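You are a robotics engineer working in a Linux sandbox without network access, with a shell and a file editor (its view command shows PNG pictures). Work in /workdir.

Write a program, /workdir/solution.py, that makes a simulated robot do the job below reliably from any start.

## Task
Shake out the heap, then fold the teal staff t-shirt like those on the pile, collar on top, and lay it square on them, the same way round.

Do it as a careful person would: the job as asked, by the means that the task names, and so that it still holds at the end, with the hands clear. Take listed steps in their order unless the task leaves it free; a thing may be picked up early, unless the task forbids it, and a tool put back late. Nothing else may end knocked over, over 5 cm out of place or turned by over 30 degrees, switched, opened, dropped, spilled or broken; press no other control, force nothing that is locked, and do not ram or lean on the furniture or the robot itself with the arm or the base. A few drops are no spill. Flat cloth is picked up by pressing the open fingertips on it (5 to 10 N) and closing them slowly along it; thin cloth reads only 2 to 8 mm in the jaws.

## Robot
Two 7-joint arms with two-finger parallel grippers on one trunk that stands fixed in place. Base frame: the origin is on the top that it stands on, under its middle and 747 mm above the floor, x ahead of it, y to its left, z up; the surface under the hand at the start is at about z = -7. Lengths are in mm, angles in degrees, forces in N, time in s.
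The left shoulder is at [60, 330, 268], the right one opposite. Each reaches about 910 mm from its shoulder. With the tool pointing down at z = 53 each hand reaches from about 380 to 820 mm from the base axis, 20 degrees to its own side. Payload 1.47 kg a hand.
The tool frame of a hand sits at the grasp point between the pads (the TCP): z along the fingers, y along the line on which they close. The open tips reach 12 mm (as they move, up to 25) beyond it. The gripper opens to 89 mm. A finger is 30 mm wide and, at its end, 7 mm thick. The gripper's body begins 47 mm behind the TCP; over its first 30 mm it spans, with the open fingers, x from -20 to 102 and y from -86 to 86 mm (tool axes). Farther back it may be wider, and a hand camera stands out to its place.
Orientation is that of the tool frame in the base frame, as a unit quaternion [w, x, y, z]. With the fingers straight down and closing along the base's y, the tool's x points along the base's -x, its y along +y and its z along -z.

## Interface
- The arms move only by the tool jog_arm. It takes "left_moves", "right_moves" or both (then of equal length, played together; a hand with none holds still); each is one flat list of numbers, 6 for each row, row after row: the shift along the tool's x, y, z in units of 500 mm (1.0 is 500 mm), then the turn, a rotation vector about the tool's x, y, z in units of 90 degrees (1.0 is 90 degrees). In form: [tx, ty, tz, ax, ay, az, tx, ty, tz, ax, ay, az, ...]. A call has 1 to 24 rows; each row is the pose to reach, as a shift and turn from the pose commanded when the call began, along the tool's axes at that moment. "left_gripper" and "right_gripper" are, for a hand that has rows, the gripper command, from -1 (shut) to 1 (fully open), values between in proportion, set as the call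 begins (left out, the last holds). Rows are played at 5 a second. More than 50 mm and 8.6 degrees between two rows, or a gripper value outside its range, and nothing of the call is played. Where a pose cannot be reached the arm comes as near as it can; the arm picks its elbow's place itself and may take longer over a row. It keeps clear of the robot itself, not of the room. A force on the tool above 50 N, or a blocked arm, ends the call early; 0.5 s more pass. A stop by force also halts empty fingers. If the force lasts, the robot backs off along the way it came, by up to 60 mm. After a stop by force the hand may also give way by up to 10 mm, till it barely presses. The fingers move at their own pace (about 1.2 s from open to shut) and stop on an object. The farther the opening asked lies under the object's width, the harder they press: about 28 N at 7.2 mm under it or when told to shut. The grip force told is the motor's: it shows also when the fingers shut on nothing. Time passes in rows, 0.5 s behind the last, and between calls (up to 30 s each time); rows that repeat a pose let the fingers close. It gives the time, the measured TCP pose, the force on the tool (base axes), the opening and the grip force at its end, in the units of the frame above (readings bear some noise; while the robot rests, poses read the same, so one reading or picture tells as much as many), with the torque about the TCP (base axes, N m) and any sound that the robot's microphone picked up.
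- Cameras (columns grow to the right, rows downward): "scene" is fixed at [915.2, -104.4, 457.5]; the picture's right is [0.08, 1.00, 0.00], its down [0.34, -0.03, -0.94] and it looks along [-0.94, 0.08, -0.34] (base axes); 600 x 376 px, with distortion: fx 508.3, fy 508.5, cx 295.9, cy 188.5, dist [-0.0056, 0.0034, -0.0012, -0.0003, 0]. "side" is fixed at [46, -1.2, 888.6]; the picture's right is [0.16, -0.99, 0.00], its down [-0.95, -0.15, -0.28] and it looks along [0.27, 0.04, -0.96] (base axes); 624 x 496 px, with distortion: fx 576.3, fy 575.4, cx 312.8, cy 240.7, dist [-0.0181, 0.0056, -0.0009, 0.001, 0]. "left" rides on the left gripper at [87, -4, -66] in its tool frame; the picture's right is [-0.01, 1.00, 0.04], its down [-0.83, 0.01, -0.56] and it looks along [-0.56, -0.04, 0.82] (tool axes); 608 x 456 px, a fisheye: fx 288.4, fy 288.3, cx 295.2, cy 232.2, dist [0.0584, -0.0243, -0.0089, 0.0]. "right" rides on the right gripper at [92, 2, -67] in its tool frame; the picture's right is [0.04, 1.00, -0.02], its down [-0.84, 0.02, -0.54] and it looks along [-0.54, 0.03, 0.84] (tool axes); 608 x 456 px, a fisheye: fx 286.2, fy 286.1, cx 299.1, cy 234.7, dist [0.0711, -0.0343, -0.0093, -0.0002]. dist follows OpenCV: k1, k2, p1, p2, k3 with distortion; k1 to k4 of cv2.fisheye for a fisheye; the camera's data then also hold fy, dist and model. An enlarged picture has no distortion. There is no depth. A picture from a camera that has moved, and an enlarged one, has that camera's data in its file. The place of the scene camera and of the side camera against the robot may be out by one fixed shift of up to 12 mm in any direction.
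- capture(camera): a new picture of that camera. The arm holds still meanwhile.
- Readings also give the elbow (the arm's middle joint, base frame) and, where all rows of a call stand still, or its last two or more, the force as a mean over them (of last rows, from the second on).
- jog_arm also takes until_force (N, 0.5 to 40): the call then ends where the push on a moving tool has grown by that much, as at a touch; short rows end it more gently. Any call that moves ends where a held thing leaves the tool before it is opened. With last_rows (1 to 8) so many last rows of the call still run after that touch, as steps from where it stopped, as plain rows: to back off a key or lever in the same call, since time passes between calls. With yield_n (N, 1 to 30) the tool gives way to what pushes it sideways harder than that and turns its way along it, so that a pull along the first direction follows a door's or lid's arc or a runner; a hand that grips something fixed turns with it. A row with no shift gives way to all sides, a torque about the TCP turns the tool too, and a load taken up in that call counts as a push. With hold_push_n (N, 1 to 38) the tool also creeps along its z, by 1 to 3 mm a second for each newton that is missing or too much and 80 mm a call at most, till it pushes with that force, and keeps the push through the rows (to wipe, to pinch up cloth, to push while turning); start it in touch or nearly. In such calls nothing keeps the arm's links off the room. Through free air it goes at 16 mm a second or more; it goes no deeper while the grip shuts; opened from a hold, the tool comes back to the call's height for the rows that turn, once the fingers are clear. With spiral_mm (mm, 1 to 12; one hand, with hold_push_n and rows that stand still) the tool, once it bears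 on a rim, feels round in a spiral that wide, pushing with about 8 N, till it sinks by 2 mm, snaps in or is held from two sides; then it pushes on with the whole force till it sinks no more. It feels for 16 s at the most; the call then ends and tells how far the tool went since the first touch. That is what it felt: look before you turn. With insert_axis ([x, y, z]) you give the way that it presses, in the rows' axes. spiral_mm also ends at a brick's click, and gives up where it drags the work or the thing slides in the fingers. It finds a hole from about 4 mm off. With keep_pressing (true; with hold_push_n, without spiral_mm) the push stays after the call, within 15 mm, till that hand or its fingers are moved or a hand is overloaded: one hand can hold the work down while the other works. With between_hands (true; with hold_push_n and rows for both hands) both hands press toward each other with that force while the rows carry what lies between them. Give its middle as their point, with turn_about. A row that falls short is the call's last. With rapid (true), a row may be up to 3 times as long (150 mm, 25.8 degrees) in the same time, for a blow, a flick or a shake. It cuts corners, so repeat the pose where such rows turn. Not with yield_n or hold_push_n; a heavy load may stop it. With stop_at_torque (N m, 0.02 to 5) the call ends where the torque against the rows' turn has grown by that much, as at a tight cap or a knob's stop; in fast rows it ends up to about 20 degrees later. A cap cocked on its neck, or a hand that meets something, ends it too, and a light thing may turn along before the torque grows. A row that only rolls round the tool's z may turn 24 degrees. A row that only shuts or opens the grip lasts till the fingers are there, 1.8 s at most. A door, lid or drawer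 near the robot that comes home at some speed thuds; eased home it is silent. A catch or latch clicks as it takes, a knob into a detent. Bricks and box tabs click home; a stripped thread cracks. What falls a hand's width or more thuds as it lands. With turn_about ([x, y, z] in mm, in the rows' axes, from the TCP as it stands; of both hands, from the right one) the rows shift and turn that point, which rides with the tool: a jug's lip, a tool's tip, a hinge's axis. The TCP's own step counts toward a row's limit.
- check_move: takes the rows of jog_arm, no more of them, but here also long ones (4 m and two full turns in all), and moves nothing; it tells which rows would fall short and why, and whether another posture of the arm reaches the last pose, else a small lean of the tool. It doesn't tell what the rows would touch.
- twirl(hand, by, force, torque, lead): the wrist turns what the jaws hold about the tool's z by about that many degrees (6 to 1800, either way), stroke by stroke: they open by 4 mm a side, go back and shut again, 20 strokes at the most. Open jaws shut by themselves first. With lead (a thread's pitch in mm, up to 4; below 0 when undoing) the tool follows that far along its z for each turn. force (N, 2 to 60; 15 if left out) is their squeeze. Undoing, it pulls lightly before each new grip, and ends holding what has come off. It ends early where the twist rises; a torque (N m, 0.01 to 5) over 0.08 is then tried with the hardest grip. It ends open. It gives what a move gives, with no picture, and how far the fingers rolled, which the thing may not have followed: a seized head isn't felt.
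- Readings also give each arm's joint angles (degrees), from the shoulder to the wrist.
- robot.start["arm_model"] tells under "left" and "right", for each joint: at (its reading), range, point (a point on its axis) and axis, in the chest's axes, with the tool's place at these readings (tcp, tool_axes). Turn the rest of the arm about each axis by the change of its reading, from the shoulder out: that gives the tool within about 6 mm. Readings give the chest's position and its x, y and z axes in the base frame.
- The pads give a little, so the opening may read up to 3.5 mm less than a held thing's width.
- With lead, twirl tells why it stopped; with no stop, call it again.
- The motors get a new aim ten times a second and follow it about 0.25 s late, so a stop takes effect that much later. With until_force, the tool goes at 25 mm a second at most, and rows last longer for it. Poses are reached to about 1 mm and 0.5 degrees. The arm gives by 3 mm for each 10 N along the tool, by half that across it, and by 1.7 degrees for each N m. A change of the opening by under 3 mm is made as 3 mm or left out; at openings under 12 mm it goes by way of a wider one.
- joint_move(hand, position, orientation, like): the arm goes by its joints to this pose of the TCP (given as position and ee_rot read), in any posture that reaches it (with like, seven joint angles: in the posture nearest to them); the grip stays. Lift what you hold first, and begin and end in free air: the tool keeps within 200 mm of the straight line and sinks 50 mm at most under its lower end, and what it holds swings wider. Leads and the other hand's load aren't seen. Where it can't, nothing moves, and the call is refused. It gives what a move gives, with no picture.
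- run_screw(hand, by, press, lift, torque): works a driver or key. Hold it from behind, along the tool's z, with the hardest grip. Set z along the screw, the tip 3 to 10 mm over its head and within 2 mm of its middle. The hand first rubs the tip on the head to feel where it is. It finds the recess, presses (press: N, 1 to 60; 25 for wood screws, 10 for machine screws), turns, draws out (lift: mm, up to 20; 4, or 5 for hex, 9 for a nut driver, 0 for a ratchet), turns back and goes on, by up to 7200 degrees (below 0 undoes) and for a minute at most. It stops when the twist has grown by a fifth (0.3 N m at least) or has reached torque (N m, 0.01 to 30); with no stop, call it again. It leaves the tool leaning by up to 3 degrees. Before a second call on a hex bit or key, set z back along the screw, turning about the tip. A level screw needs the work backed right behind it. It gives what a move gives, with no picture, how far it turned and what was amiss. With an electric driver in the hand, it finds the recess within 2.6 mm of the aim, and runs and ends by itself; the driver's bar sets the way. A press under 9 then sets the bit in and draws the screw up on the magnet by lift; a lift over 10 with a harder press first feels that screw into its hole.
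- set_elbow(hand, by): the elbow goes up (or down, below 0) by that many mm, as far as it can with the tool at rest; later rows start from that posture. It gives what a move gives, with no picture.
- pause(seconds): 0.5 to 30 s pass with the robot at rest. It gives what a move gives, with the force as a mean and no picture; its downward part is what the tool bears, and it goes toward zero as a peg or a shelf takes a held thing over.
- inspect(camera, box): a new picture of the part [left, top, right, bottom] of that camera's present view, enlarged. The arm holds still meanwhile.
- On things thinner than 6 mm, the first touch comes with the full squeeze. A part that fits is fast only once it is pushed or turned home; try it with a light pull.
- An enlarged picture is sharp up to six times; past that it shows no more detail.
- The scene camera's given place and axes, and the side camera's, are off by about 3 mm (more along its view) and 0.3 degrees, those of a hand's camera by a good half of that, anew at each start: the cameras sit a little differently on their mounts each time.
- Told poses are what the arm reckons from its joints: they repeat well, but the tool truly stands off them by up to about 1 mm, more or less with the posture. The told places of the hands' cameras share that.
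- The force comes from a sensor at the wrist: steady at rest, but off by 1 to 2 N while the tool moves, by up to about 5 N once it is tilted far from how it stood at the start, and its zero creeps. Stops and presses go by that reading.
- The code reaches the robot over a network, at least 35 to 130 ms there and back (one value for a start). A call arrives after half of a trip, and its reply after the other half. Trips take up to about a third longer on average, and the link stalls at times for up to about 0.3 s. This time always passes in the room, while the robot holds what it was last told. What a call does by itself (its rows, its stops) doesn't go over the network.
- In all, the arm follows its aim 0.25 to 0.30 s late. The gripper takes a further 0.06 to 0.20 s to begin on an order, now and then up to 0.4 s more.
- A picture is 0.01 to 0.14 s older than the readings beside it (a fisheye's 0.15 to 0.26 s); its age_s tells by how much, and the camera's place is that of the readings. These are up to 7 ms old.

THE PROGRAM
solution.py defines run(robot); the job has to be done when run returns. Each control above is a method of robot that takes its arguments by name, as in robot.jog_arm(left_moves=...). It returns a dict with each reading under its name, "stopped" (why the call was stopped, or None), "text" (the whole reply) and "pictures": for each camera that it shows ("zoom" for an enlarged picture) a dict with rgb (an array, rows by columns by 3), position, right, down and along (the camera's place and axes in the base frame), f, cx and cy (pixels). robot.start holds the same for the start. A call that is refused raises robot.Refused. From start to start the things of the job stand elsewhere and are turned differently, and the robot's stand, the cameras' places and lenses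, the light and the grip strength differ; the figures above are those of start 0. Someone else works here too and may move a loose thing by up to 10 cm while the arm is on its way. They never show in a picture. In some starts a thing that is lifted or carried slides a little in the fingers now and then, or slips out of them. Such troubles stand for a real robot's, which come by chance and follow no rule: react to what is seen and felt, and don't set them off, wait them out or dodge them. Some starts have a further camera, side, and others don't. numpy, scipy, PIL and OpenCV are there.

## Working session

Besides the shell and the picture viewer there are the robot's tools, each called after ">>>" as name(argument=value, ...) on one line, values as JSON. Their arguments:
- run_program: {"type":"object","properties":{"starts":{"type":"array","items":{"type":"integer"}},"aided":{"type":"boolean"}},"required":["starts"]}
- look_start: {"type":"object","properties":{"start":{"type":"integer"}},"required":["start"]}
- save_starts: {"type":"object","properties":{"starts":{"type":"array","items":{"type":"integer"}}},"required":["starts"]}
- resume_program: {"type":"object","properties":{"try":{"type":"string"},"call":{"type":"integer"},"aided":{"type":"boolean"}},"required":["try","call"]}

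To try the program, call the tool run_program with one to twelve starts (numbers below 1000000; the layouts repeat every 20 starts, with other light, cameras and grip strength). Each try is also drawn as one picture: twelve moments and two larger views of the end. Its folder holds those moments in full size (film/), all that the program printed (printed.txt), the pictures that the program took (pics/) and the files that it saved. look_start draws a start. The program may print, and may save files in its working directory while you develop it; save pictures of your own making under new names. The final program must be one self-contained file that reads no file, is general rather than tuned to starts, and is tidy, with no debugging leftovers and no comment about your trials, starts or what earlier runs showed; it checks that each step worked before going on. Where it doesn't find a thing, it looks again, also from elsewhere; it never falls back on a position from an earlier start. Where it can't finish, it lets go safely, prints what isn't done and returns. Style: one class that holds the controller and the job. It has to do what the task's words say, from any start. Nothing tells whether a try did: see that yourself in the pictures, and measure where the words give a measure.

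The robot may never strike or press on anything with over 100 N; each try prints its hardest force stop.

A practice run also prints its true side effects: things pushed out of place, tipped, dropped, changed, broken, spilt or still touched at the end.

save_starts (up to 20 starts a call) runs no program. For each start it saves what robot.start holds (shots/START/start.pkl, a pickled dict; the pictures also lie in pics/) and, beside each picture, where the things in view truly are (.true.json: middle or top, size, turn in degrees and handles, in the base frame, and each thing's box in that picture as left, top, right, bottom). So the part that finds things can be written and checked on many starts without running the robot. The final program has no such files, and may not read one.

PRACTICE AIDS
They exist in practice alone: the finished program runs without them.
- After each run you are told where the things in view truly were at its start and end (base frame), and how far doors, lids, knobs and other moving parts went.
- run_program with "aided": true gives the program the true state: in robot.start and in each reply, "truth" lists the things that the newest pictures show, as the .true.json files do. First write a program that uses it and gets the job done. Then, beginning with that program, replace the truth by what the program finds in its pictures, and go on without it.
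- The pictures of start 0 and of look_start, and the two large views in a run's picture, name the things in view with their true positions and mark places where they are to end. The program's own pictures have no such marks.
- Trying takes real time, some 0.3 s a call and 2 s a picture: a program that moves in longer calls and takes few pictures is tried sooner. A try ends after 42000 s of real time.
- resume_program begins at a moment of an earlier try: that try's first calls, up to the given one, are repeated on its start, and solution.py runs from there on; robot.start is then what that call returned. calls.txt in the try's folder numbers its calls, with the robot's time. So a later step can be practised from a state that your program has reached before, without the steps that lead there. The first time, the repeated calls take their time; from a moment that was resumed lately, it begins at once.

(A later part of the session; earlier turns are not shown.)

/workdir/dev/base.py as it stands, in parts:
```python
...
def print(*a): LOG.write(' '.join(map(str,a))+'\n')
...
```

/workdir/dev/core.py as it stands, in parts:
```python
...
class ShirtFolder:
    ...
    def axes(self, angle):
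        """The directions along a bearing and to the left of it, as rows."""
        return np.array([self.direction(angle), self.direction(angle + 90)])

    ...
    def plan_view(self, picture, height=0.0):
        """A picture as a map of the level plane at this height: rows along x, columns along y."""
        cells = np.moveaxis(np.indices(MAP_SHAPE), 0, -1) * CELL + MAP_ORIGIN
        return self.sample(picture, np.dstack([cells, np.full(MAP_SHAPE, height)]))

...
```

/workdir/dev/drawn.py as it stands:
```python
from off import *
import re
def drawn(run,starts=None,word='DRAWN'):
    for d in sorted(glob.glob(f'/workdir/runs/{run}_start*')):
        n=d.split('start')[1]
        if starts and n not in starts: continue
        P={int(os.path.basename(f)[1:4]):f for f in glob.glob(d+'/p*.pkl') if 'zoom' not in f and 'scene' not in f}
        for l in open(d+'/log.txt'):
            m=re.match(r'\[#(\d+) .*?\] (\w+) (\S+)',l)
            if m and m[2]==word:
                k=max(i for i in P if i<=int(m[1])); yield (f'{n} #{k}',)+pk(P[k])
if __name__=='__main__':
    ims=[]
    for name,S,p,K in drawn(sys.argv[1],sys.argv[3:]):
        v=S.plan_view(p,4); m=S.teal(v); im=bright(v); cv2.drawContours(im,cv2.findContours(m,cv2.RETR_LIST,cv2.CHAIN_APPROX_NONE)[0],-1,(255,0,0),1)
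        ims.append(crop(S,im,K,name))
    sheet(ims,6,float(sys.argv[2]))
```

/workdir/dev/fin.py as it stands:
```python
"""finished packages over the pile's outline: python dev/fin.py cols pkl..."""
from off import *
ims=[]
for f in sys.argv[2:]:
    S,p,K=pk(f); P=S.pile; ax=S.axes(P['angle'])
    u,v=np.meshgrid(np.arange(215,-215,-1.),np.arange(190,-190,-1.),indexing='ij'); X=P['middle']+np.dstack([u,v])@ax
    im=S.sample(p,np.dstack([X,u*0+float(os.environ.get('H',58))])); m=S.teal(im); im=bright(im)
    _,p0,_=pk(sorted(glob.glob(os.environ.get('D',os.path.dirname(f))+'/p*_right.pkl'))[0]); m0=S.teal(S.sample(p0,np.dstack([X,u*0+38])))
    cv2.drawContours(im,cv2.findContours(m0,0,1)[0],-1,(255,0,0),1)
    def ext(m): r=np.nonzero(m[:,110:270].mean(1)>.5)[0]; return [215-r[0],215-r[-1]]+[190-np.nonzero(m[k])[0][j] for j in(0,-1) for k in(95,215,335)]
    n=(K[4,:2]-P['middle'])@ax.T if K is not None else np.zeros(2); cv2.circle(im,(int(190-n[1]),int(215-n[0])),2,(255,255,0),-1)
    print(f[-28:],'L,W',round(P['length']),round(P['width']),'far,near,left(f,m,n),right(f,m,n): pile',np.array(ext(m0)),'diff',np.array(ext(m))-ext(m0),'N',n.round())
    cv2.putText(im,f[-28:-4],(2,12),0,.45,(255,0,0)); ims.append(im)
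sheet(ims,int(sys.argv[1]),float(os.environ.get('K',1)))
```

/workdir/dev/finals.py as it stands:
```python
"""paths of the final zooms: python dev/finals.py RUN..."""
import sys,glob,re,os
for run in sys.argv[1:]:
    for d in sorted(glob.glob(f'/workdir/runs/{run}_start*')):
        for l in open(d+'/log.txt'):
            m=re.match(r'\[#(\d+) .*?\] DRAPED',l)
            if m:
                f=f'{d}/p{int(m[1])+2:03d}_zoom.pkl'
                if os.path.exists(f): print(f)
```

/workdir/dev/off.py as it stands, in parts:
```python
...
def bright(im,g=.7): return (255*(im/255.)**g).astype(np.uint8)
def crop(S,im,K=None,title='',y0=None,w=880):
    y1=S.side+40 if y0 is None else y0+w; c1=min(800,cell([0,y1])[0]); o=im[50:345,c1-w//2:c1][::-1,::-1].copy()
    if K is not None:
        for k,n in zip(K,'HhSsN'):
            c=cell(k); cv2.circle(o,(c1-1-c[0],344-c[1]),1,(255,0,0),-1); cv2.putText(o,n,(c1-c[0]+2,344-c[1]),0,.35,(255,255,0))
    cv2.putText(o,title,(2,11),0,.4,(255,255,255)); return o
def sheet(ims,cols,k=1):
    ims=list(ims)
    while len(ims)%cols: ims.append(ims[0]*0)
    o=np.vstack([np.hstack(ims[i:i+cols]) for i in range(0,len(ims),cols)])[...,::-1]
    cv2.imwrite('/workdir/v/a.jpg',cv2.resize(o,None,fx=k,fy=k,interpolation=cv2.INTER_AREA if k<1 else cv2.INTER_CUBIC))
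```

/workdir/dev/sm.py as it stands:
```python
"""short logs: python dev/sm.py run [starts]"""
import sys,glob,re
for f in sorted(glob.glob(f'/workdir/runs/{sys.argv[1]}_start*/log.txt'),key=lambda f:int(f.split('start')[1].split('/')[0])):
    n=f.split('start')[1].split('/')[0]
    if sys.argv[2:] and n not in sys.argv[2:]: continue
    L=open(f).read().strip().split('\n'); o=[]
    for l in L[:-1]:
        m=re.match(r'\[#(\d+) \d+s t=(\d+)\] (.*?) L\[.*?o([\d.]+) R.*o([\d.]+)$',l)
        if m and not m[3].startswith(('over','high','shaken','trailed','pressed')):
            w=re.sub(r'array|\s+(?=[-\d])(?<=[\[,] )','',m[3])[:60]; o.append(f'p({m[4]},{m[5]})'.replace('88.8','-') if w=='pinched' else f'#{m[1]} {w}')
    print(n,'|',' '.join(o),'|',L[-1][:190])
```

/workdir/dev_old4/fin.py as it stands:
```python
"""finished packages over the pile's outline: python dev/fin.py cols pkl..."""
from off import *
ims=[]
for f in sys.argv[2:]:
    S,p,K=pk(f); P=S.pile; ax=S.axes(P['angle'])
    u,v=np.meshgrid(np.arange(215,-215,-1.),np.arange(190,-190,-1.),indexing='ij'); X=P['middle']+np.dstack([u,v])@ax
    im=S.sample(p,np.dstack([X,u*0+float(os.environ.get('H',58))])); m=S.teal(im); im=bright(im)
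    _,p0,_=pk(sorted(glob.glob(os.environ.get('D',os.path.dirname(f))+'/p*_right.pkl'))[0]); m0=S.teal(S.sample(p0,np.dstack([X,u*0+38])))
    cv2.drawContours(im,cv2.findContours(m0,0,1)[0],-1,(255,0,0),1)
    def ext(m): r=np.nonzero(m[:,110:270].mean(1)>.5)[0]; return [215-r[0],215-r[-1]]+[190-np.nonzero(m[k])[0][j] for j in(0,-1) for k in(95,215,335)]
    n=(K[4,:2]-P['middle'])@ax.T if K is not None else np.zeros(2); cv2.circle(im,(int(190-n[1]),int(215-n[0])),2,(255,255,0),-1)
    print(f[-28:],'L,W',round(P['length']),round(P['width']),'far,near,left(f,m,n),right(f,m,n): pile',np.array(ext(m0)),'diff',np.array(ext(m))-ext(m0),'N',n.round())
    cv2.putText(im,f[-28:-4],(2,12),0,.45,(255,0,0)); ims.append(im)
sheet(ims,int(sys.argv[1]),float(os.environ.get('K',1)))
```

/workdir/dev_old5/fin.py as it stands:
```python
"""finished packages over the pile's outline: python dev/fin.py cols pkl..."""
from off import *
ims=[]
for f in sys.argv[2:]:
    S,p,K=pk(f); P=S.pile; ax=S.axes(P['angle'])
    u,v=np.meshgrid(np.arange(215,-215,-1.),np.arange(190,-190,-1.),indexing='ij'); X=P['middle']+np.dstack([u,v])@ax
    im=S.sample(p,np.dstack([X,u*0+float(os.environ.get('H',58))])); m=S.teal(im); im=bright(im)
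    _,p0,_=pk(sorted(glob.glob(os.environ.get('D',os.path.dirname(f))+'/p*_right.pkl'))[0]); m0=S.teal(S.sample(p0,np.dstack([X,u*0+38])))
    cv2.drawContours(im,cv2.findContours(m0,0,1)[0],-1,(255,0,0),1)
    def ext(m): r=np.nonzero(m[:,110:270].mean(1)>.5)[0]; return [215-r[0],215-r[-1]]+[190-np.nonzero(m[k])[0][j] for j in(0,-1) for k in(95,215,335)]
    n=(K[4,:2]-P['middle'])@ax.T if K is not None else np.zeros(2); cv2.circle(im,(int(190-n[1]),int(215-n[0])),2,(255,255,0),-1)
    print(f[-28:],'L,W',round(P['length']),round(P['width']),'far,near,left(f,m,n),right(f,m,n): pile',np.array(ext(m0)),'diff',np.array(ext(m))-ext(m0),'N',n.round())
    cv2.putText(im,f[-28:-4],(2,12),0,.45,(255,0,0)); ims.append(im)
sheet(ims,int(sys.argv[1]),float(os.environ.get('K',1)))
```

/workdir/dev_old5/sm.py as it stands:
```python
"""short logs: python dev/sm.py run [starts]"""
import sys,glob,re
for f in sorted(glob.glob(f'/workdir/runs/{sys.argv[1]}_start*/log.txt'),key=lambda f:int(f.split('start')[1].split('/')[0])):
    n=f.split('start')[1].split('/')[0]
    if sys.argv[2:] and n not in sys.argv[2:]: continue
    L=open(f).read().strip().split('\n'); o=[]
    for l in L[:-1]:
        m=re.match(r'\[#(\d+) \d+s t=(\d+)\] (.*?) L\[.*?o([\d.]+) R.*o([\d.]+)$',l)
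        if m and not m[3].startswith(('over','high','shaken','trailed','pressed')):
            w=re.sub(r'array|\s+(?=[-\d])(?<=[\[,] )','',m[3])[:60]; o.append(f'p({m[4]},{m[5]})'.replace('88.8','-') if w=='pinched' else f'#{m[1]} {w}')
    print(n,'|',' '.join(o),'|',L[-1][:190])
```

>>> run_program(starts=[122,125,126,127,128,132,133,134,135,136,137,139], aided=true)

```text
start 122: the program ran to its end; ended at 376 s after 200 calls; force stops 0; side effects: staff tee is still touched; picture: runs/020_start122/film.png
truly, at the start (base frame, mm): teal staff t-shirt middle [282.0, 173.0, 43.0], its own corners (two of the hem, then the upper outer ends) [[268.0, 266.0, 3.0], [301.0, 164.0, 1.0], [152.0, 246.0, 11.0], [337.0, 246.0, 1.0]], the middle of its top edge [257.0, 62.0, 4.0], 12% lying open; folded teal t-shirt middle [368.0, -188.0, 36.0]; folded teal t-shirt middle [375.0, -193.0, 17.0]; shirt board middle [373.0, -191.0, 4.0], turned 99.0 degrees
truly, at the end (base frame, mm): teal staff t-shirt middle [294.0, 260.0, 16.0], its own corners (two of the hem, then the upper outer ends) [[246.0, -54.0, 87.0], [395.0, 173.0, 19.0], [204.0, 578.0, 1.0], [538.0, 182.0, 10.0]], the middle of its top edge [275.0, 460.0, 1.0], 32% lying open; folded teal t-shirt middle [369.0, -187.0, 35.0]; folded teal t-shirt middle [375.0, -193.0, 17.0]; shirt board middle [373.0, -191.0, 4.0], turned 99.0 degrees; orange plug middle [274.0, -431.0, 11.0], turned 94.0 degrees; blue plug middle [249.0, -450.0, 11.0], turned 94.0 degrees; green plug middle [263.0, -467.0, 11.0], turned 93.0 degrees
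Setback: forced.

start 125: the program ran to its end; ended at 345 s after 164 calls; force stops 0; side effects: staff tee is still touched; picture: runs/020_start125/film.png
truly, at the start (base frame, mm): teal staff t-shirt middle [263.0, 171.0, 36.0], its own corners (two of the hem, then the upper outer ends) [[272.0, 268.0, 0.0], [310.0, 161.0, 0.0], [159.0, 235.0, 12.0], [352.0, 233.0, -1.0]], the middle of its top edge [261.0, 44.0, 3.0], 14% lying open; folded teal t-shirt middle [356.0, -216.0, 35.0]; folded teal t-shirt middle [362.0, -222.0, 16.0]; shirt board middle [361.0, -220.0, 2.0], turned 84.0 degrees
truly, at the end (base frame, mm): teal staff t-shirt middle [408.0, 256.0, 114.0], its own corners (two of the hem, then the upper outer ends) [[412.0, 365.0, 330.0], [405.0, 369.0, 321.0], [526.0, 152.0, -1.0], [339.0, 122.0, 25.0]], the middle of its top edge [427.0, 169.0, 8.0], 17% lying open; folded teal t-shirt middle [357.0, -215.0, 34.0]; shirt board middle [361.0, -220.0, 2.0], turned 84.0 degrees; folded teal t-shirt middle [362.0, -222.0, 15.0]
Setback: the folded shirt has a pleat.

start 126: the program ran to its end; ended at 313 s after 161 calls; force stops 0; side effects: none; picture: runs/020_start126/film.png
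truly, at the start (base frame, mm): teal staff t-shirt middle [288.0, 114.0, 37.0], its own corners (two of the hem, then the upper outer ends) [[286.0, 208.0, -3.0], [305.0, 102.0, -5.0], [168.0, 203.0, 5.0], [352.0, 178.0, -5.0]], the middle of its top edge [249.0, 7.0, -2.0], 12% lying open; folded teal t-shirt middle [362.0, -224.0, 30.0]; folded teal t-shirt middle [368.0, -230.0, 11.0]; shirt board middle [367.0, -228.0, -2.0], turned 88.0 degrees
truly, at the end (base frame, mm): teal staff t-shirt middle [377.0, -224.0, 51.0], its own corners (two of the hem, then the upper outer ends) [[235.0, -220.0, 45.0], [255.0, -157.0, 41.0], [356.0, -259.0, 48.0], [302.0, -162.0, 40.0]], the middle of its top edge [200.0, -214.0, 40.0], 28% lying open
The shirt lies folded on the pile.

start 127: the program ran to its end; ended at 364 s after 162 calls; force stops 0; side effects: staff tee is still touched; picture: runs/020_start127/film.png
truly, at the start (base frame, mm): teal staff t-shirt middle [248.0, 117.0, 42.0], its own corners (two of the hem, then the upper outer ends) [[252.0, 23.0, 2.0], [230.0, 128.0, 0.0], [369.0, 31.0, 10.0], [186.0, 51.0, -1.0]], the middle of its top edge [285.0, 224.0, 3.0], 12% lying open; folded teal t-shirt middle [362.0, -194.0, 34.0]; folded teal t-shirt middle [368.0, -200.0, 15.0]; shirt board middle [366.0, -198.0, 2.0], turned 87.0 degrees
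truly, at the end (base frame, mm): teal staff t-shirt middle [285.0, 122.0, 24.0], its own corners (two of the hem, then the upper outer ends) [[426.0, 135.0, -1.0], [207.0, -47.0, 51.0], [410.0, -97.0, 45.0], [291.0, 488.0, 9.0]], the middle of its top edge [377.0, 221.0, 0.0], 29% lying open; folded teal t-shirt middle [362.0, -193.0, 33.0]; folded teal t-shirt middle [368.0, -200.0, 15.0]; shirt board middle [366.0, -198.0, 2.0], turned 87.0 degrees; orange plug middle [221.0, -469.0, 9.0], turned 87.0 degrees; blue plug middle [193.0, -485.0, 9.0], turned 87.0 degrees; green plug middle [206.0, -504.0, 9.0], turned 87.0 degrees
Setback: forced.

start 128: the program ran to its end; ended at 363 s after 181 calls; force stops 0; side effects: staff tee is still touched; picture: runs/020_start128/film.png
truly, at the start (base frame, mm): teal staff t-shirt middle [195.0, 172.0, 42.0], its own corners (two of the hem, then the upper outer ends) [[209.0, 79.0, 1.0], [176.0, 181.0, -1.0], [325.0, 101.0, 10.0], [140.0, 100.0, -1.0]], the middle of its top edge [219.0, 283.0, 2.0], 12% lying open; folded teal t-shirt middle [351.0, -177.0, 34.0]; folded teal t-shirt middle [358.0, -182.0, 15.0]; shirt board middle [356.0, -180.0, 2.0], turned 94.0 degrees
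truly, at the end (base frame, mm): teal staff t-shirt middle [258.0, 280.0, 23.0], its own corners (two of the hem, then the upper outer ends) [[480.0, 239.0, 7.0], [425.0, 531.0, 0.0], [208.0, 534.0, 77.0], [182.0, 207.0, 66.0]], the middle of its top edge [292.0, 173.0, 8.0], 35% lying open; folded teal t-shirt middle [351.0, -177.0, 33.0]; shirt board middle [356.0, -180.0, 2.0], turned 94.0 degrees; folded teal t-shirt middle [358.0, -182.0, 15.0]
Setback: forced.

start 132: the program ran to its end; ended at 363 s after 170 calls; force stops 0; side effects: staff tee is still touched; picture: runs/020_start132/film.png
truly, at the start (base frame, mm): teal staff t-shirt middle [224.0, 148.0, 42.0], its own corners (two of the hem, then the upper outer ends) [[238.0, 56.0, 2.0], [205.0, 158.0, 0.0], [354.0, 76.0, 10.0], [169.0, 76.0, -1.0]], the middle of its top edge [249.0, 259.0, 3.0], 12% lying open; folded teal t-shirt middle [372.0, -193.0, 34.0]; folded teal t-shirt middle [379.0, -198.0, 15.0]; shirt board middle [377.0, -197.0, 2.0], turned 97.0 degrees
truly, at the end (base frame, mm): teal staff t-shirt middle [223.0, 185.0, 30.0], its own corners (two of the hem, then the upper outer ends) [[234.0, 511.0, 12.0], [215.0, 474.0, 8.0], [250.0, -18.0, 70.0], [248.0, -21.0, 75.0]], the middle of its top edge [314.0, 2.0, 0.0], 19% lying open; folded teal t-shirt middle [372.0, -193.0, 33.0]; folded teal t-shirt middle [379.0, -198.0, 15.0]; shirt board middle [377.0, -197.0, 2.0], turned 97.0 degrees; orange plug middle [259.0, -437.0, 9.0], turned 93.0 degrees
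Setback: forced.

start 133: the program ran to its end; ended at 414 s after 204 calls; force stops 0; side effects: none; picture: runs/020_start133/film.png
truly, at the start (base frame, mm): teal staff t-shirt middle [264.0, 192.0, 34.0], its own corners (two of the hem, then the upper outer ends) [[263.0, 269.0, -7.0], [284.0, 156.0, -6.0], [119.0, 181.0, -6.0], [331.0, 239.0, -8.0]], the middle of its top edge [230.0, 61.0, -4.0], 14% lying open; folded teal t-shirt middle [337.0, -201.0, 28.0]; folded teal t-shirt middle [343.0, -207.0, 9.0]; shirt board middle [342.0, -205.0, -4.0], turned 87.0 degrees
truly, at the end (base frame, mm): teal staff t-shirt middle [352.0, -197.0, 51.0], its own corners (two of the hem, then the upper outer ends) [[203.0, -228.0, 39.0], [213.0, -162.0, 46.0], [308.0, -244.0, 57.0], [304.0, -155.0, 37.0]], the middle of its top edge [183.0, -192.0, 39.0], 26% lying open
The shirt lies folded on the pile.

start 134: the program ran to its end; ended at 375 s after 172 calls; force stops 0; side effects: staff tee is still touched; picture: runs/020_start134/film.png
truly, at the start (base frame, mm): teal staff t-shirt middle [290.0, 120.0, 31.0], its own corners (two of the hem, then the upper outer ends) [[310.0, 212.0, -7.0], [247.0, 137.0, 10.0], [190.0, 205.0, 2.0], [373.0, 178.0, -8.0]], the middle of its top edge [263.0, 10.0, -5.0], 12% lying open; folded teal t-shirt middle [361.0, -254.0, 27.0]; folded teal t-shirt middle [367.0, -260.0, 8.0]
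truly, at the end (base frame, mm): teal staff t-shirt middle [358.0, 126.0, 9.0], its own corners (two of the hem, then the upper outer ends) [[583.0, 338.0, 9.0], [318.0, 504.0, -1.0], [518.0, 74.0, 0.0], [403.0, -156.0, 44.0]], the middle of its top edge [254.0, -90.0, 42.0], 41% lying open; folded teal t-shirt middle [361.0, -253.0, 27.0]; folded teal t-shirt middle [367.0, -260.0, 8.0]; shirt board middle [365.0, -258.0, -5.0], turned 81.0 degrees; orange plug middle [198.0, -479.0, 2.0], turned 84.0 degrees; blue plug middle [169.0, -494.0, 2.0], turned 84.0 degrees; green plug middle [180.0, -513.0, 2.0], turned 84.0 degrees

start 135: the program ran to its end; ended at 371 s after 188 calls; force stops 0; side effects: none; picture: runs/020_start135/film.png
truly, at the start (base frame, mm): teal staff t-shirt middle [236.0, 154.0, 43.0], its own corners (two of the hem, then the upper outer ends) [[249.0, 61.0, 2.0], [217.0, 163.0, 0.0], [366.0, 81.0, 10.0], [181.0, 82.0, 0.0]], the middle of its top edge [261.0, 265.0, 3.0], 12% lying open; folded teal t-shirt middle [382.0, -198.0, 35.0]; folded teal t-shirt middle [388.0, -203.0, 16.0]; shirt board middle [387.0, -201.0, 3.0], turned 89.0 degrees
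truly, at the end (base frame, mm): teal staff t-shirt middle [402.0, -195.0, 60.0], its own corners (two of the hem, then the upper outer ends) [[245.0, -225.0, 56.0], [308.0, -177.0, 54.0], [386.0, -197.0, 55.0], [331.0, -159.0, 45.0]], the middle of its top edge [222.0, -202.0, 47.0], 28% lying open
The shirt lies folded on the pile.

start 136: the program ran to its end; ended at 343 s after 166 calls; force stops 0; side effects: staff tee is still touched; picture: runs/020_start136/film.png
truly, at the start (base frame, mm): teal staff t-shirt middle [283.0, 141.0, 32.0], its own corners (two of the hem, then the upper outer ends) [[266.0, 267.0, -4.0], [192.0, 215.0, -4.0], [154.0, 217.0, 3.0], [341.0, 210.0, -7.0]], the middle of its top edge [251.0, 27.0, -4.0], 13% lying open; folded teal t-shirt middle [350.0, -220.0, 28.0]; folded teal t-shirt middle [358.0, -223.0, 9.0]; shirt board middle [356.0, -222.0, -4.0], turned 110.0 degrees
truly, at the end (base frame, mm): teal staff t-shirt middle [300.0, 209.0, 12.0], its own corners (two of the hem, then the upper outer ends) [[308.0, -122.0, 38.0], [441.0, 160.0, 15.0], [239.0, 495.0, 72.0], [532.0, 89.0, -4.0]], the middle of its top edge [261.0, 278.0, -7.0], 31% lying open; folded teal t-shirt middle [358.0, -223.0, 9.0]; folded teal t-shirt middle [351.0, -219.0, 26.0]; shirt board middle [356.0, -222.0, -4.0], turned 110.0 degrees
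Setback: the shirt sticks out beyond the pile.

start 137: the program ran to its end; ended at 362 s after 183 calls; force stops 0; side effects: staff tee is still touched; picture: runs/020_start137/film.png
truly, at the start (base frame, mm): teal staff t-shirt middle [290.0, 122.0, 39.0], its own corners (two of the hem, then the upper outer ends) [[287.0, 216.0, -1.0], [307.0, 110.0, -3.0], [170.0, 209.0, 7.0], [353.0, 187.0, -4.0]], the middle of its top edge [252.0, 14.0, 0.0], 12% lying open; folded teal t-shirt middle [354.0, -255.0, 31.0]; folded teal t-shirt middle [360.0, -261.0, 13.0]; shirt board middle [358.0, -259.0, -1.0], turned 84.0 degrees
truly, at the end (base frame, mm): teal staff t-shirt middle [284.0, 149.0, 17.0], its own corners (two of the hem, then the upper outer ends) [[268.0, 462.0, 98.0], [267.0, 436.0, 96.0], [378.0, 26.0, -3.0], [383.0, 61.0, 1.0]], the middle of its top edge [222.0, -127.0, 94.0], 28% lying open; folded teal t-shirt middle [355.0, -254.0, 31.0]; shirt board middle [358.0, -259.0, -1.0], turned 84.0 degrees; folded teal t-shirt middle [360.0, -261.0, 12.0]
Setback: forced.

start 139: the program ran to its end; ended at 357 s after 181 calls; force stops 0; side effects: staff tee is still touched; picture: runs/020_start139/film.png
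truly, at the start (base frame, mm): teal staff t-shirt middle [241.0, 3.0, 38.0], its own corners (two of the hem, then the upper outer ends) [[246.0, -90.0, -2.0], [223.0, 14.0, -4.0], [364.0, -80.0, 6.0], [180.0, -64.0, -5.0]], the middle of its top edge [275.0, 112.0, -1.0], 12% lying open; folded teal t-shirt middle [351.0, -296.0, 30.0]; folded teal t-shirt middle [357.0, -302.0, 11.0]; shirt board middle [355.0, -300.0, -2.0], turned 90.0 degrees
truly, at the end (base frame, mm): teal staff t-shirt middle [313.0, 174.0, 7.0], its own corners (two of the hem, then the upper outer ends) [[246.0, -72.0, 85.0], [307.0, 344.0, 5.0], [411.0, 407.0, 5.0], [478.0, -36.0, -5.0]], the middle of its top edge [515.0, 238.0, -4.0], 48% lying open; folded teal t-shirt middle [351.0, -296.0, 30.0]; folded teal t-shirt middle [357.0, -302.0, 11.0]; shirt board middle [355.0, -300.0, -2.0], turned 90.0 degrees
```

```bash
cd /workdir; cat > dev/s.sh <<'EOF'
python /workdir/dev/sm.py "$@" | sed 's/PILEMOVED[^p]*//; s/#[0-9]* DRAWN 55 /D/g; s/#[0-9]* DRAWN/D/g; s/LAID False//g; s/#[0-9]* stretched/\n S/g; s/#[0-9]* hang/hang/g; s/TimeoutE.*//; s/DONE L.*/DONE/; s/#[0-9]* SMOOTH/SM/g' | cut -c1-520
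EOF
sh dev/s.sh 020; python dev/fin.py 5 $(python dev/finals.py 020)
```

```text
122 | #8 p(9.6,-) hang 484 p(8.4,5.2) hang 768 p(6.0,4.8) 
 S 682 Dz355 [-62.  79.] #51  p(4.8,4.4) 
 S 559 Dz439 [-62. -100.] #72  p(4.8,4.0) 
 S 630 Dz402 [-54. 118.] #100 LAID True p(4.4,4.0) 
 S 451 D 2 z447 [-14.  62.] #117 COLLAR [591. 292.] true [589. 295.] False #118 CLOTH 652 p(4.8,4.0) #125 HALVED [331. 484.] SM 0.0/0.41 p(6.8,6.8) #135 TURNED (134,359) #144 DRAPED x SM 1.9/0.64 #148 DONE #148 TROUBLE forced #155 FROMPILE True hang None hang None hang 428 p(4.8,2.8) hang 769 p(4.8,5.6) 
 S 682 Dz358 [-64. -73.] #196  p(3.6,4.8) | [#200 8956s t=376] 
125 | #8 p(7.1,88.7) hang 534 p(4.7,3.7) hang 758 p(4.0,3.1) 
 S 682 Dz367 [-62. -127.] #51  p(3.7,4.3) 
 S 682 Dz423 [-58. -177.] #75 LAID True p(6.5,3.7) 
 S 449 D 2 z434 [-12. -46.] #90 COLLAR [593. 288.] true [590. 284.] True #91 SWAP x p(4.7,4.0) 
 S 431 D 2 z389 [-4. -14.] #105 COLLAR [591. 332.] true [593. 326.] False #106 CLOTH 593 p(4.3,3.1) #113 HALVED [320. 456.] #122 FLAW the halved shirt didn't stay square SM 7.2/0.90 #122 FLAW the halved shirt has a pleat p(7.1,8.1) #125 TURNED (114,345) #134 DRAPED x SM 5.2/0.86 #138 TROUBLE the folded shirt has a pleat #145 FROMPILE True hang None hang 685 p(4.7,2.5) hang 740 p(3.1,7.1) | [#164 7739s t=345] 
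126 | #8 p(8.0,-) hang 534 p(6.8,8.0) hang 709 p(4.4,6.8) 
 S 680 Dz265 [-132.  -79.] #42  p(3.6,4.0) 
 S 553 Dz476 [-58. 128.] #66  p(4.4,3.6) 
 S 682 Dz323 [-58. -127.] #84  p(3.6,5.2) 
 S 682 Dz431 [-68. -179.] #109 LAID True p(4.0,4.0) 
 S 461 D 2 z457 [-14. -43.] #128 COLLAR [578. 279.] true [582. 277.] False #129 CLOTH 650 p(3.6,6.4) #136 HALVED [335. 465.] SM 0.0/0.51 p(7.2,6.4) #148 TURNED (138,367) #157 DRAPED x SM 0.3/0.62 | [#161 7916s t=313] DONE
127 | #8 p(4.3,-) hang 714 p(4.3,10.4) hang 668 p(7.1,7.1) 
 S 632 Dz265 [-130.   24.] #40  p(6.0,5.6) 
 S 494 D 2 z344 [-76. -132.] #50 COLLAR None true [257. 405.] True Dz344 [-76. -132.] #56 LAID True p(3.6,4.1) 
 S 449 D 2 z447 [-6. 81.] #73 COLLAR [593. 301.] true [592. 304.] True #74 SWAP x p(4.3,4.3) 
 S 438 D 2 z394 [-4. -33.] #88 COLLAR [584. 323.] true [580. 313.] False #89 CLOTH 592 p(4.1,4.3) #96 HALVED [318. 461.] SM 0.5/0.66 p(8.0,8.0) #108 TURNED (123,358) #116 DRAPED x SM 0.1/0.67 #120 DONE #120 TROUBLE forced #127 FROMPILE True hang None hang None hang 393 p(4.3,4.3) hang 763 p(4.1,6.4) 
 S 619 Dz265 [-174.   -6.] #158  p(6.4,4.8) | [#162 8617s t=364] 
128 | #8 p(7.3,88.9) hang 745 p(6.8,7.5) hang 697 p(4.4,6.8) 
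 S 683 Dz265 [-126.  -77.] #41  p(4.4,4.4) 
 S 682 Dz403 [-56. -184.] #65 LAID True p(4.7,5.2) 
 S 450 D 2 z475 [-12.  13.] #82 COLLAR [552. 303.] true [552. 297.] False #83 CLOTH 649 p(3.9,3.9) #90 HALVED [333. 481.] SM 0.0/0.48 p(6.5,6.5) #101 TURNED (137,357) #110 DRAPED x SM 0.0/0.60 #114 DONE #114 TROUBLE forced #121 FROMPILE True hang None hang None hang 428 p(6.8,3.6) hang 693 p(4.7,7.5) 
 S 639 Dz265 [-198.  -28.] #153  p(3.6,6.8) 
 S 459 D 2 z385 [-36. -123.] #165 COLLAR None true [260. 115.] False Dz431 [-68. -125.] #177  p(3.6,6.0) | [#181 8200s t=363] 
132 | #8 p(7.0,89.0) hang 757 p(6.7,8.3) hang 751 p(4.5,7.7) 
 S 682 Dz325 [-70. -168.] #44  p(3.8,4.5) 
 S 682 Dz451 [-88. -187.] #68 LAID True p(4.5,4.8) 
 S 459 D 2 z459 [-14. -33.] #85 COLLAR [575. 299.] true [573. 300.] False #86 CLOTH 650 p(3.8,3.8) #93 HALVED [336. 474.] SM 0.1/0.60 p(8.0,7.7) #102 TURNED (144,377) #110 DRAPED x SM 0.6/0.63 #114 DONE #114 TROUBLE forced #121 FROMPILE True hang None hang 442 p(7.7,2.6) hang 668 p(7.0,3.8) 
 S 648 Dz265 [-176. -165.] #151  p(6.7,6.7) 
 S 518 Dz330 [-168.  309.] #166  p(7.0,6.1) | [#170 8559s t=363] 
133 | #8 p(2.7,88.7) hang 713 p(2.4,4.4) hang 685 p(7.7,4.1) 
 S 647 Dz263 [-188.  -48.] #40  p(6.5,5.3) 
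 S 526 Dz330 [-88. -225.] #55  p(3.6,4.4) 
 S 482 D 2 z364 [-96.  18.] #65 COLLAR None true [417. 374.] True Dz364 [-100.    2.] #71  p(3.6,4.4) 
 S 476 D 2 z364 [-76.  32.] #81 COLLAR None true [452. 370.] True Dz364 [-74.  30.] #87  p(4.8,4.4) 
 S 679 Dz316 [-62. -35.] #104  p(4.4,4.4) 
 S 601 Dz435 [-94. -144.] #127 LAID True p(4.4,3.6) 
 S 443 D 2 z478 [-12.  65.] #148 COLLAR [560. 307.] true [562. 307.] True #149 SWAP x p(3.6,5.3) 
 S 447 D 2 z474 [-16. -31.] #171 COLLAR [552. 339.] true [553. 330.] False #172 CLOTH 647 p(6.0,4.1) #179 HALVED [326. 445.] SM 0.0/0.57 p(6.8,7.1) #191 TURNED (132,356) #200 DRAPED x SM 0.2/0.67 | [#204 8872s t=414] DONE
134 | #8 p(9.2,-) hang 504 p(7.6,4.3) hang 718 p(6.3,3.6) 
 S 682 Dz265 [-104.  177.] #42  p(4.3,3.6) 
 S 654 Dz265 [-68. 191.] #57  p(4.0,5.0) 
 S 408 D 2 z339 [-72. -89.] #67 COLLAR None true [519. 109.] False Dz339 [-64. -95.] #73  p(5.9,4.3) 
 S 506 Dz331 [-120.  294.] #89  p(4.3,7.9) 
 S 645 Dz265 [-126. -193.] #105  p(3.3,5.0) 
 S 659 Dz275 [-56. -203.] #123  p(4.0,5.0) 
 S 427 D 2 z439 [-10.   8.] #143 COLLAR None true [583. 194.] False Dz488 [-78.  -8.] #152  p(3.3,4.0) 
 S 682 Dz265 [-72. 171.] #168  p(4.3,3.6) | [#172 9272s t=375] 
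135 | #8 p(6.4,88.7) hang 738 p(6.4,8.4) hang 668 p(4.9,6.7) 
 S 662 Dz265 [-128.  -85.] #41  p(4.9,4.3) 
 S 562 Dz469 [-68.  31.] #67  p(4.1,3.5) 
 S 682 Dz367 [-66. -128.] #92  p(4.1,4.9) 
 S 682 Dz428 [-64. -178.] #120 LAID True p(4.1,3.5) 
 S 456 D 2 z433 [-12. -56.] #135 COLLAR [591. 280.] true [588. 278.] True #136 SWAP x p(3.5,4.1) 
 S 441 D 2 z426 [-10. -16.] #157 COLLAR [586. 328.] true [581. 311.] False #158 CLOTH 625 p(5.5,4.3) #165 HALVED [316. 475.] SM 0.9/0.69 p(6.7,7.5) #176 TURNED (137,370) #184 DRAPED x SM 0.8/0.68 | [#188 8835s t=370] DONE
136 | #8 p(6.4,-) hang 716 p(4.8,4.4) hang 775 p(4.8,4.4) 
 S 682 Dz301 [-56. -27.] #44  p(4.4,4.8) 
 S 585 Dz432 [-70. -147.] #71 LAID True p(4.8,3.6) 
 S 451 D 2 z445 [-4. -9.] #86 COLLAR [585. 321.] true [584. 314.] False #87 CLOTH 643 p(4.8,3.6) #94 HALVED [306. 494.] SM 7.5/0.63 #102 FLAW the halved shirt has a pleat p(4.8,7.2) p(4.4,7.2) #108 FLAW a hand missed the lower half #108 TURNED (133,356) #117 DRAPED x #120 TROUBLE the shirt sticks out beyond the pile #127 FROMPILE True hang None hang None hang 425 p(4.8,4.4) hang 753 p(4.4,4.8) 
 S 682 Dz328 [-60. -119.] #162  p(4.4,4.0) | [#166 8864s t=342] 
137 | #8 p(8.1,-) hang 546 p(6.9,6.0) hang 714 p(4.5,5.1) 
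 S 682 Dz265 [-222.  -98.] #42  p(4.5,3.9) 
 S 654 Dz290 [-64. -246.] #63  p(3.9,3.6) 
 S 439 D 2 z426 [  -6. -183.] #81 COLLAR None true [259.  73.] False Dz471 [-76. -184.] #90 LAID True p(3.9,3.6) 
 S 435 D 2 z455 [-6. -34.] #107 COLLAR [579. 284.] true [574. 279.] False #108 CLOTH 650 p(3.9,4.5) #115 HALVED [338. 468.] SM 0.0/0.57 p(6.9,7.2) #127 TURNED (140,376) #136 DRAPED x SM 1.0/0.69 #140 DONE #140 TROUBLE forced #147 FROMPILE True hang None hang None hang 459 p(5.1,3.3) hang 715 p(4.8,3.6) 
 S 682 Dz265 [-218. -114.] #179  p(4.5,4.5) | [#183 8627s t=362] 
139 | #8 p(6.6,88.9) hang 738 p(6.3,4.5) hang 746 p(8.8,3.8) 
 S 682 Dz265 [-156.  -47.] #41  p(7.7,3.5) 
 S 521 Dz330 [-106. -196.] #56  p(4.5,3.5) 
 S 464 D 2 z347 [-48.  46.] #66 COLLAR None true [529. 259.] True Dz391 [-56.  46.] #81  p(3.8,5.9) 
 S 682 Dz265 [-108.  158.] #98  p(4.5,4.9) 
 S 640 Dz430 [-68. -184.] #126 LAID True p(3.5,3.8) 
 S 451 D 2 z437 [-8. -79.] #141 COLLAR [587. 140.] true [585. 140.] True #142 SWAP x p(3.8,7.7) 
 S 446 D 2 z407 [-12.  17.] #158 COLLAR None true [566. 234.] False 
 S 451 D 2 z396 [-16.  15.] #164 COLLAR None true [567. 235.] False Dz459 [-66.   6.] #177  p(3.8,3.8) | [#181 8737s t=357] 
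s/020_start122/p146_zoom.pkl L,W 339 269 far,near,left(f,m,n),right(f,m,n): pile [ 169 -168  137  137  140 -141 -136 -140] diff [ 0  4  2  2  4  2 -4 -1] N [-166.    8.]
s/020_start125/p136_zoom.pkl L,W 338 267 far,near,left(f,m,n),right(f,m,n): pile [ 169 -167  136  137  140 -139 -135 -140] diff [ 12  10   4   4   1   6 -10  -4] N [-148.   14.]
s/020_start126/p159_zoom.pkl L,W 338 267 far,near,left(f,m,n),right(f,m,n): pile [ 169 -166  135  136  140 -138 -134 -139] diff [-2 -4  3  6  4  4 -7 -1] N [-173.   11.]
s/020_start127/p118_zoom.pkl L,W 339 267 far,near,left(f,m,n),right(f,m,n): pile [ 170 -167  137  137  140 -139 -135 -139] diff [ 1 10 -2  5  4  5  0  3] N [-151.   -8.]
s/020_start128/p112_zoom.pkl L,W 336 265 far,near,left(f,m,n),right(f,m,n): pile [ 168 -165  134  134  138 -140 -135 -138] diff [ 2 -5  5  5  3  6  1  5] N [-171.    4.]
s/020_start132/p112_zoom.pkl L,W 338 269 far,near,left(f,m,n),right(f,m,n): pile [ 170 -167  137  138  141 -140 -136 -140] diff [ 0 -6  2  5  5  4  1  7] N [-172.   18.]
s/020_start133/p202_zoom.pkl L,W 338 267 far,near,left(f,m,n),right(f,m,n): pile [ 169 -166  136  137  140 -138 -134 -138] diff [-2  1  6  5  4  4 -2  4] N [-168.    4.]
s/020_start135/p186_zoom.pkl L,W 337 267 far,near,left(f,m,n),right(f,m,n): pile [ 168 -166  135  136  140 -139 -135 -141] diff [ 3 -6 10  2 -2  3 -8 -1] N [-173.   -2.]
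s/020_start136/p119_zoom.pkl L,W 338 269 far,near,left(f,m,n),right(f,m,n): pile [ 169 -165  138  138  140 -138 -135 -138] diff [ 16 -25   6  -6  37   3   2   3] N [-169.   52.]
s/020_start137/p138_zoom.pkl L,W 338 267 far,near,left(f,m,n),right(f,m,n): pile [ 170 -166  135  136  139 -137 -134 -139] diff [ 3  0  5 12 11  3 -6  2] N [-164.    6.]
```

View /workdir/v/a.jpg

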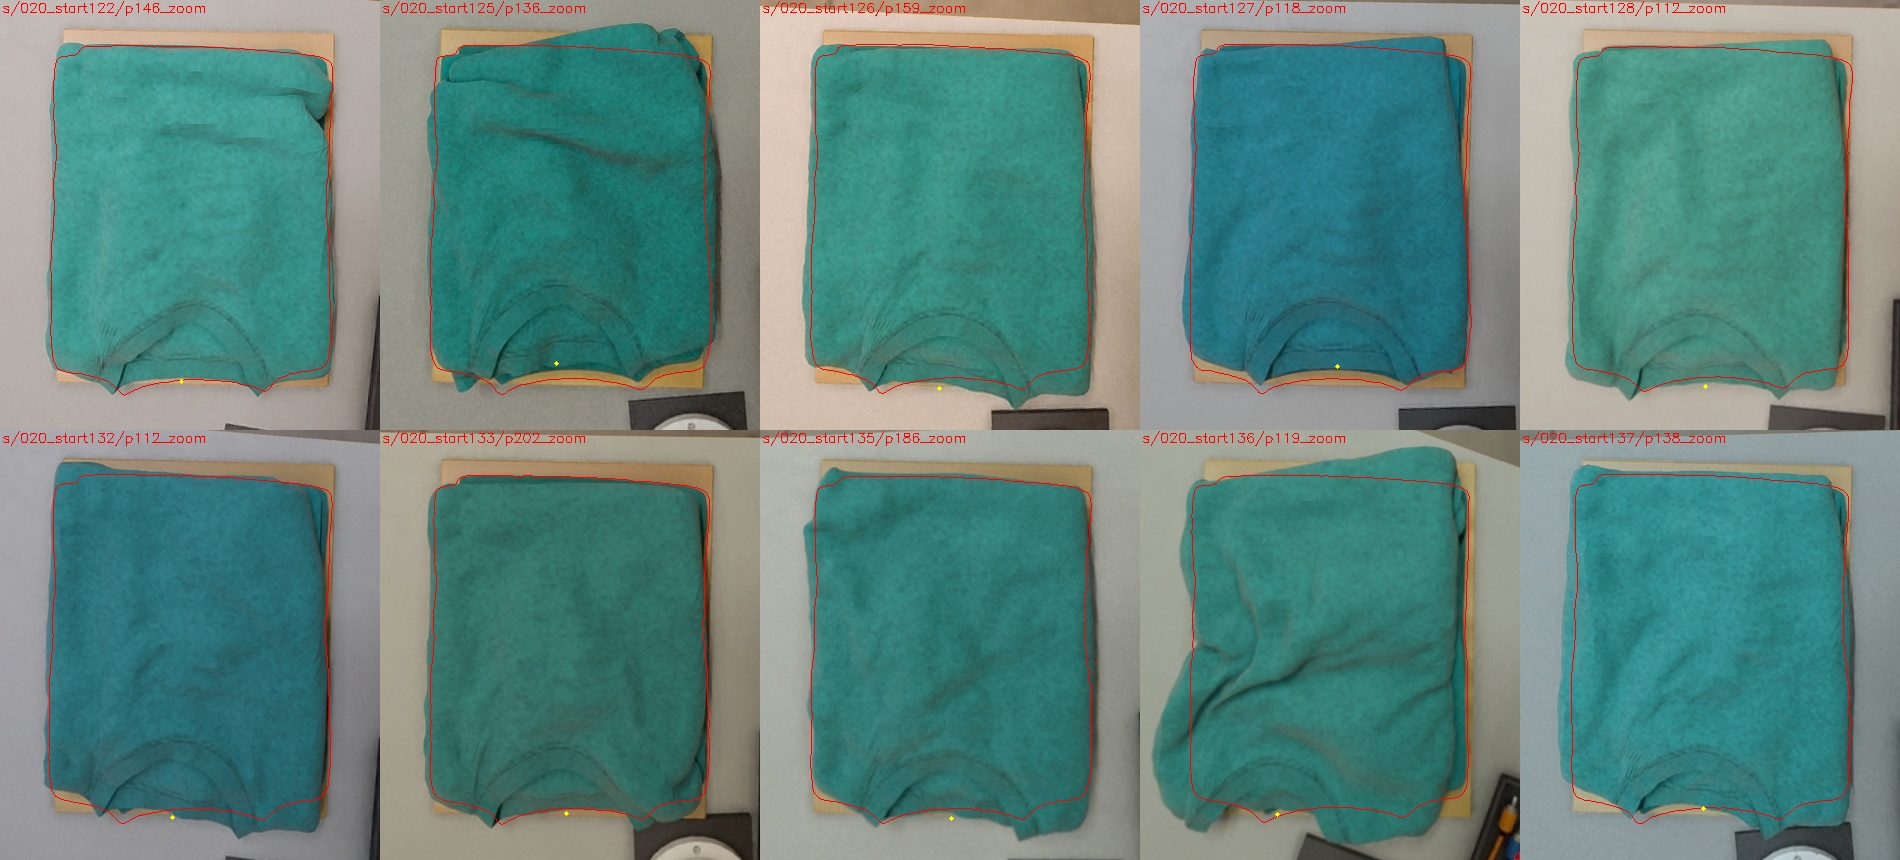

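```bash
cd /workdir && cat > dev/ht.py <<'EOF'
"""collar lay, halved and turned views side by side: python dev/ht.py RUN scale [starts]"""
from drawn import *
ims=[]; run=sys.argv[1]
for (name,S,p,K),(n2,S2,p2,K2) in zip(drawn(run,sys.argv[3:],'HALVED'),drawn(run,sys.argv[3:],'TURNED')):
    ims.append(crop(S,bright(S.plan_view(p,14)),K,name,y0=S.inner-40,w=760))
    ims.append(crop(S2,bright(S2.plan_view(p2,14)),K2,n2,y0=S.inner-220,w=760))
    if K is not None:
        o=np.argsort(-K[:2,1]); print(name,'halved hem rel neck',(K[o,:2]-K[4,:2]).round().tolist(),'turned',((K2[o,:2]-K2[4,:2])@S.axes(-20).T).round().tolist())
sheet(ims,4,float(sys.argv[2]))
EOF
python dev/ht.py 020 1.05
```

```text
122 #122 halved hem rel neck [[-33.0, 241.0], [-14.0, -226.0]] turned [[88.0, 231.0], [39.0, -226.0]]
125 #110 halved hem rel neck [[-20.0, 234.0], [-55.0, -207.0]] turned [[45.0, 194.0], [51.0, -234.0]]
126 #133 halved hem rel neck [[-39.0, 235.0], [-34.0, -236.0]] turned [[75.0, 195.0], [100.0, -218.0]]
127 #93 halved hem rel neck [[-23.0, 249.0], [-59.0, -222.0]] turned [[69.0, 184.0], [26.0, -228.0]]
128 #87 halved hem rel neck [[-29.0, 239.0], [-26.0, -240.0]] turned [[64.0, 228.0], [47.0, -227.0]]
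132 #90 halved hem rel neck [[-28.0, 239.0], [-18.0, -236.0]] turned [[63.0, 190.0], [68.0, -258.0]]
133 #176 halved hem rel neck [[-27.0, 247.0], [-57.0, -214.0]] turned [[58.0, 217.0], [37.0, -210.0]]
135 #162 halved hem rel neck [[-17.0, 243.0], [-7.0, -194.0]] turned [[82.0, 245.0], [29.0, -192.0]]
136 #91 halved hem rel neck [[-37.0, 226.0], [-25.0, -218.0]] turned [[136.0, 264.0], [125.0, -180.0]]
137 #112 halved hem rel neck [[-27.0, 226.0], [-30.0, -235.0]] turned [[39.0, 206.0], [74.0, -251.0]]
```

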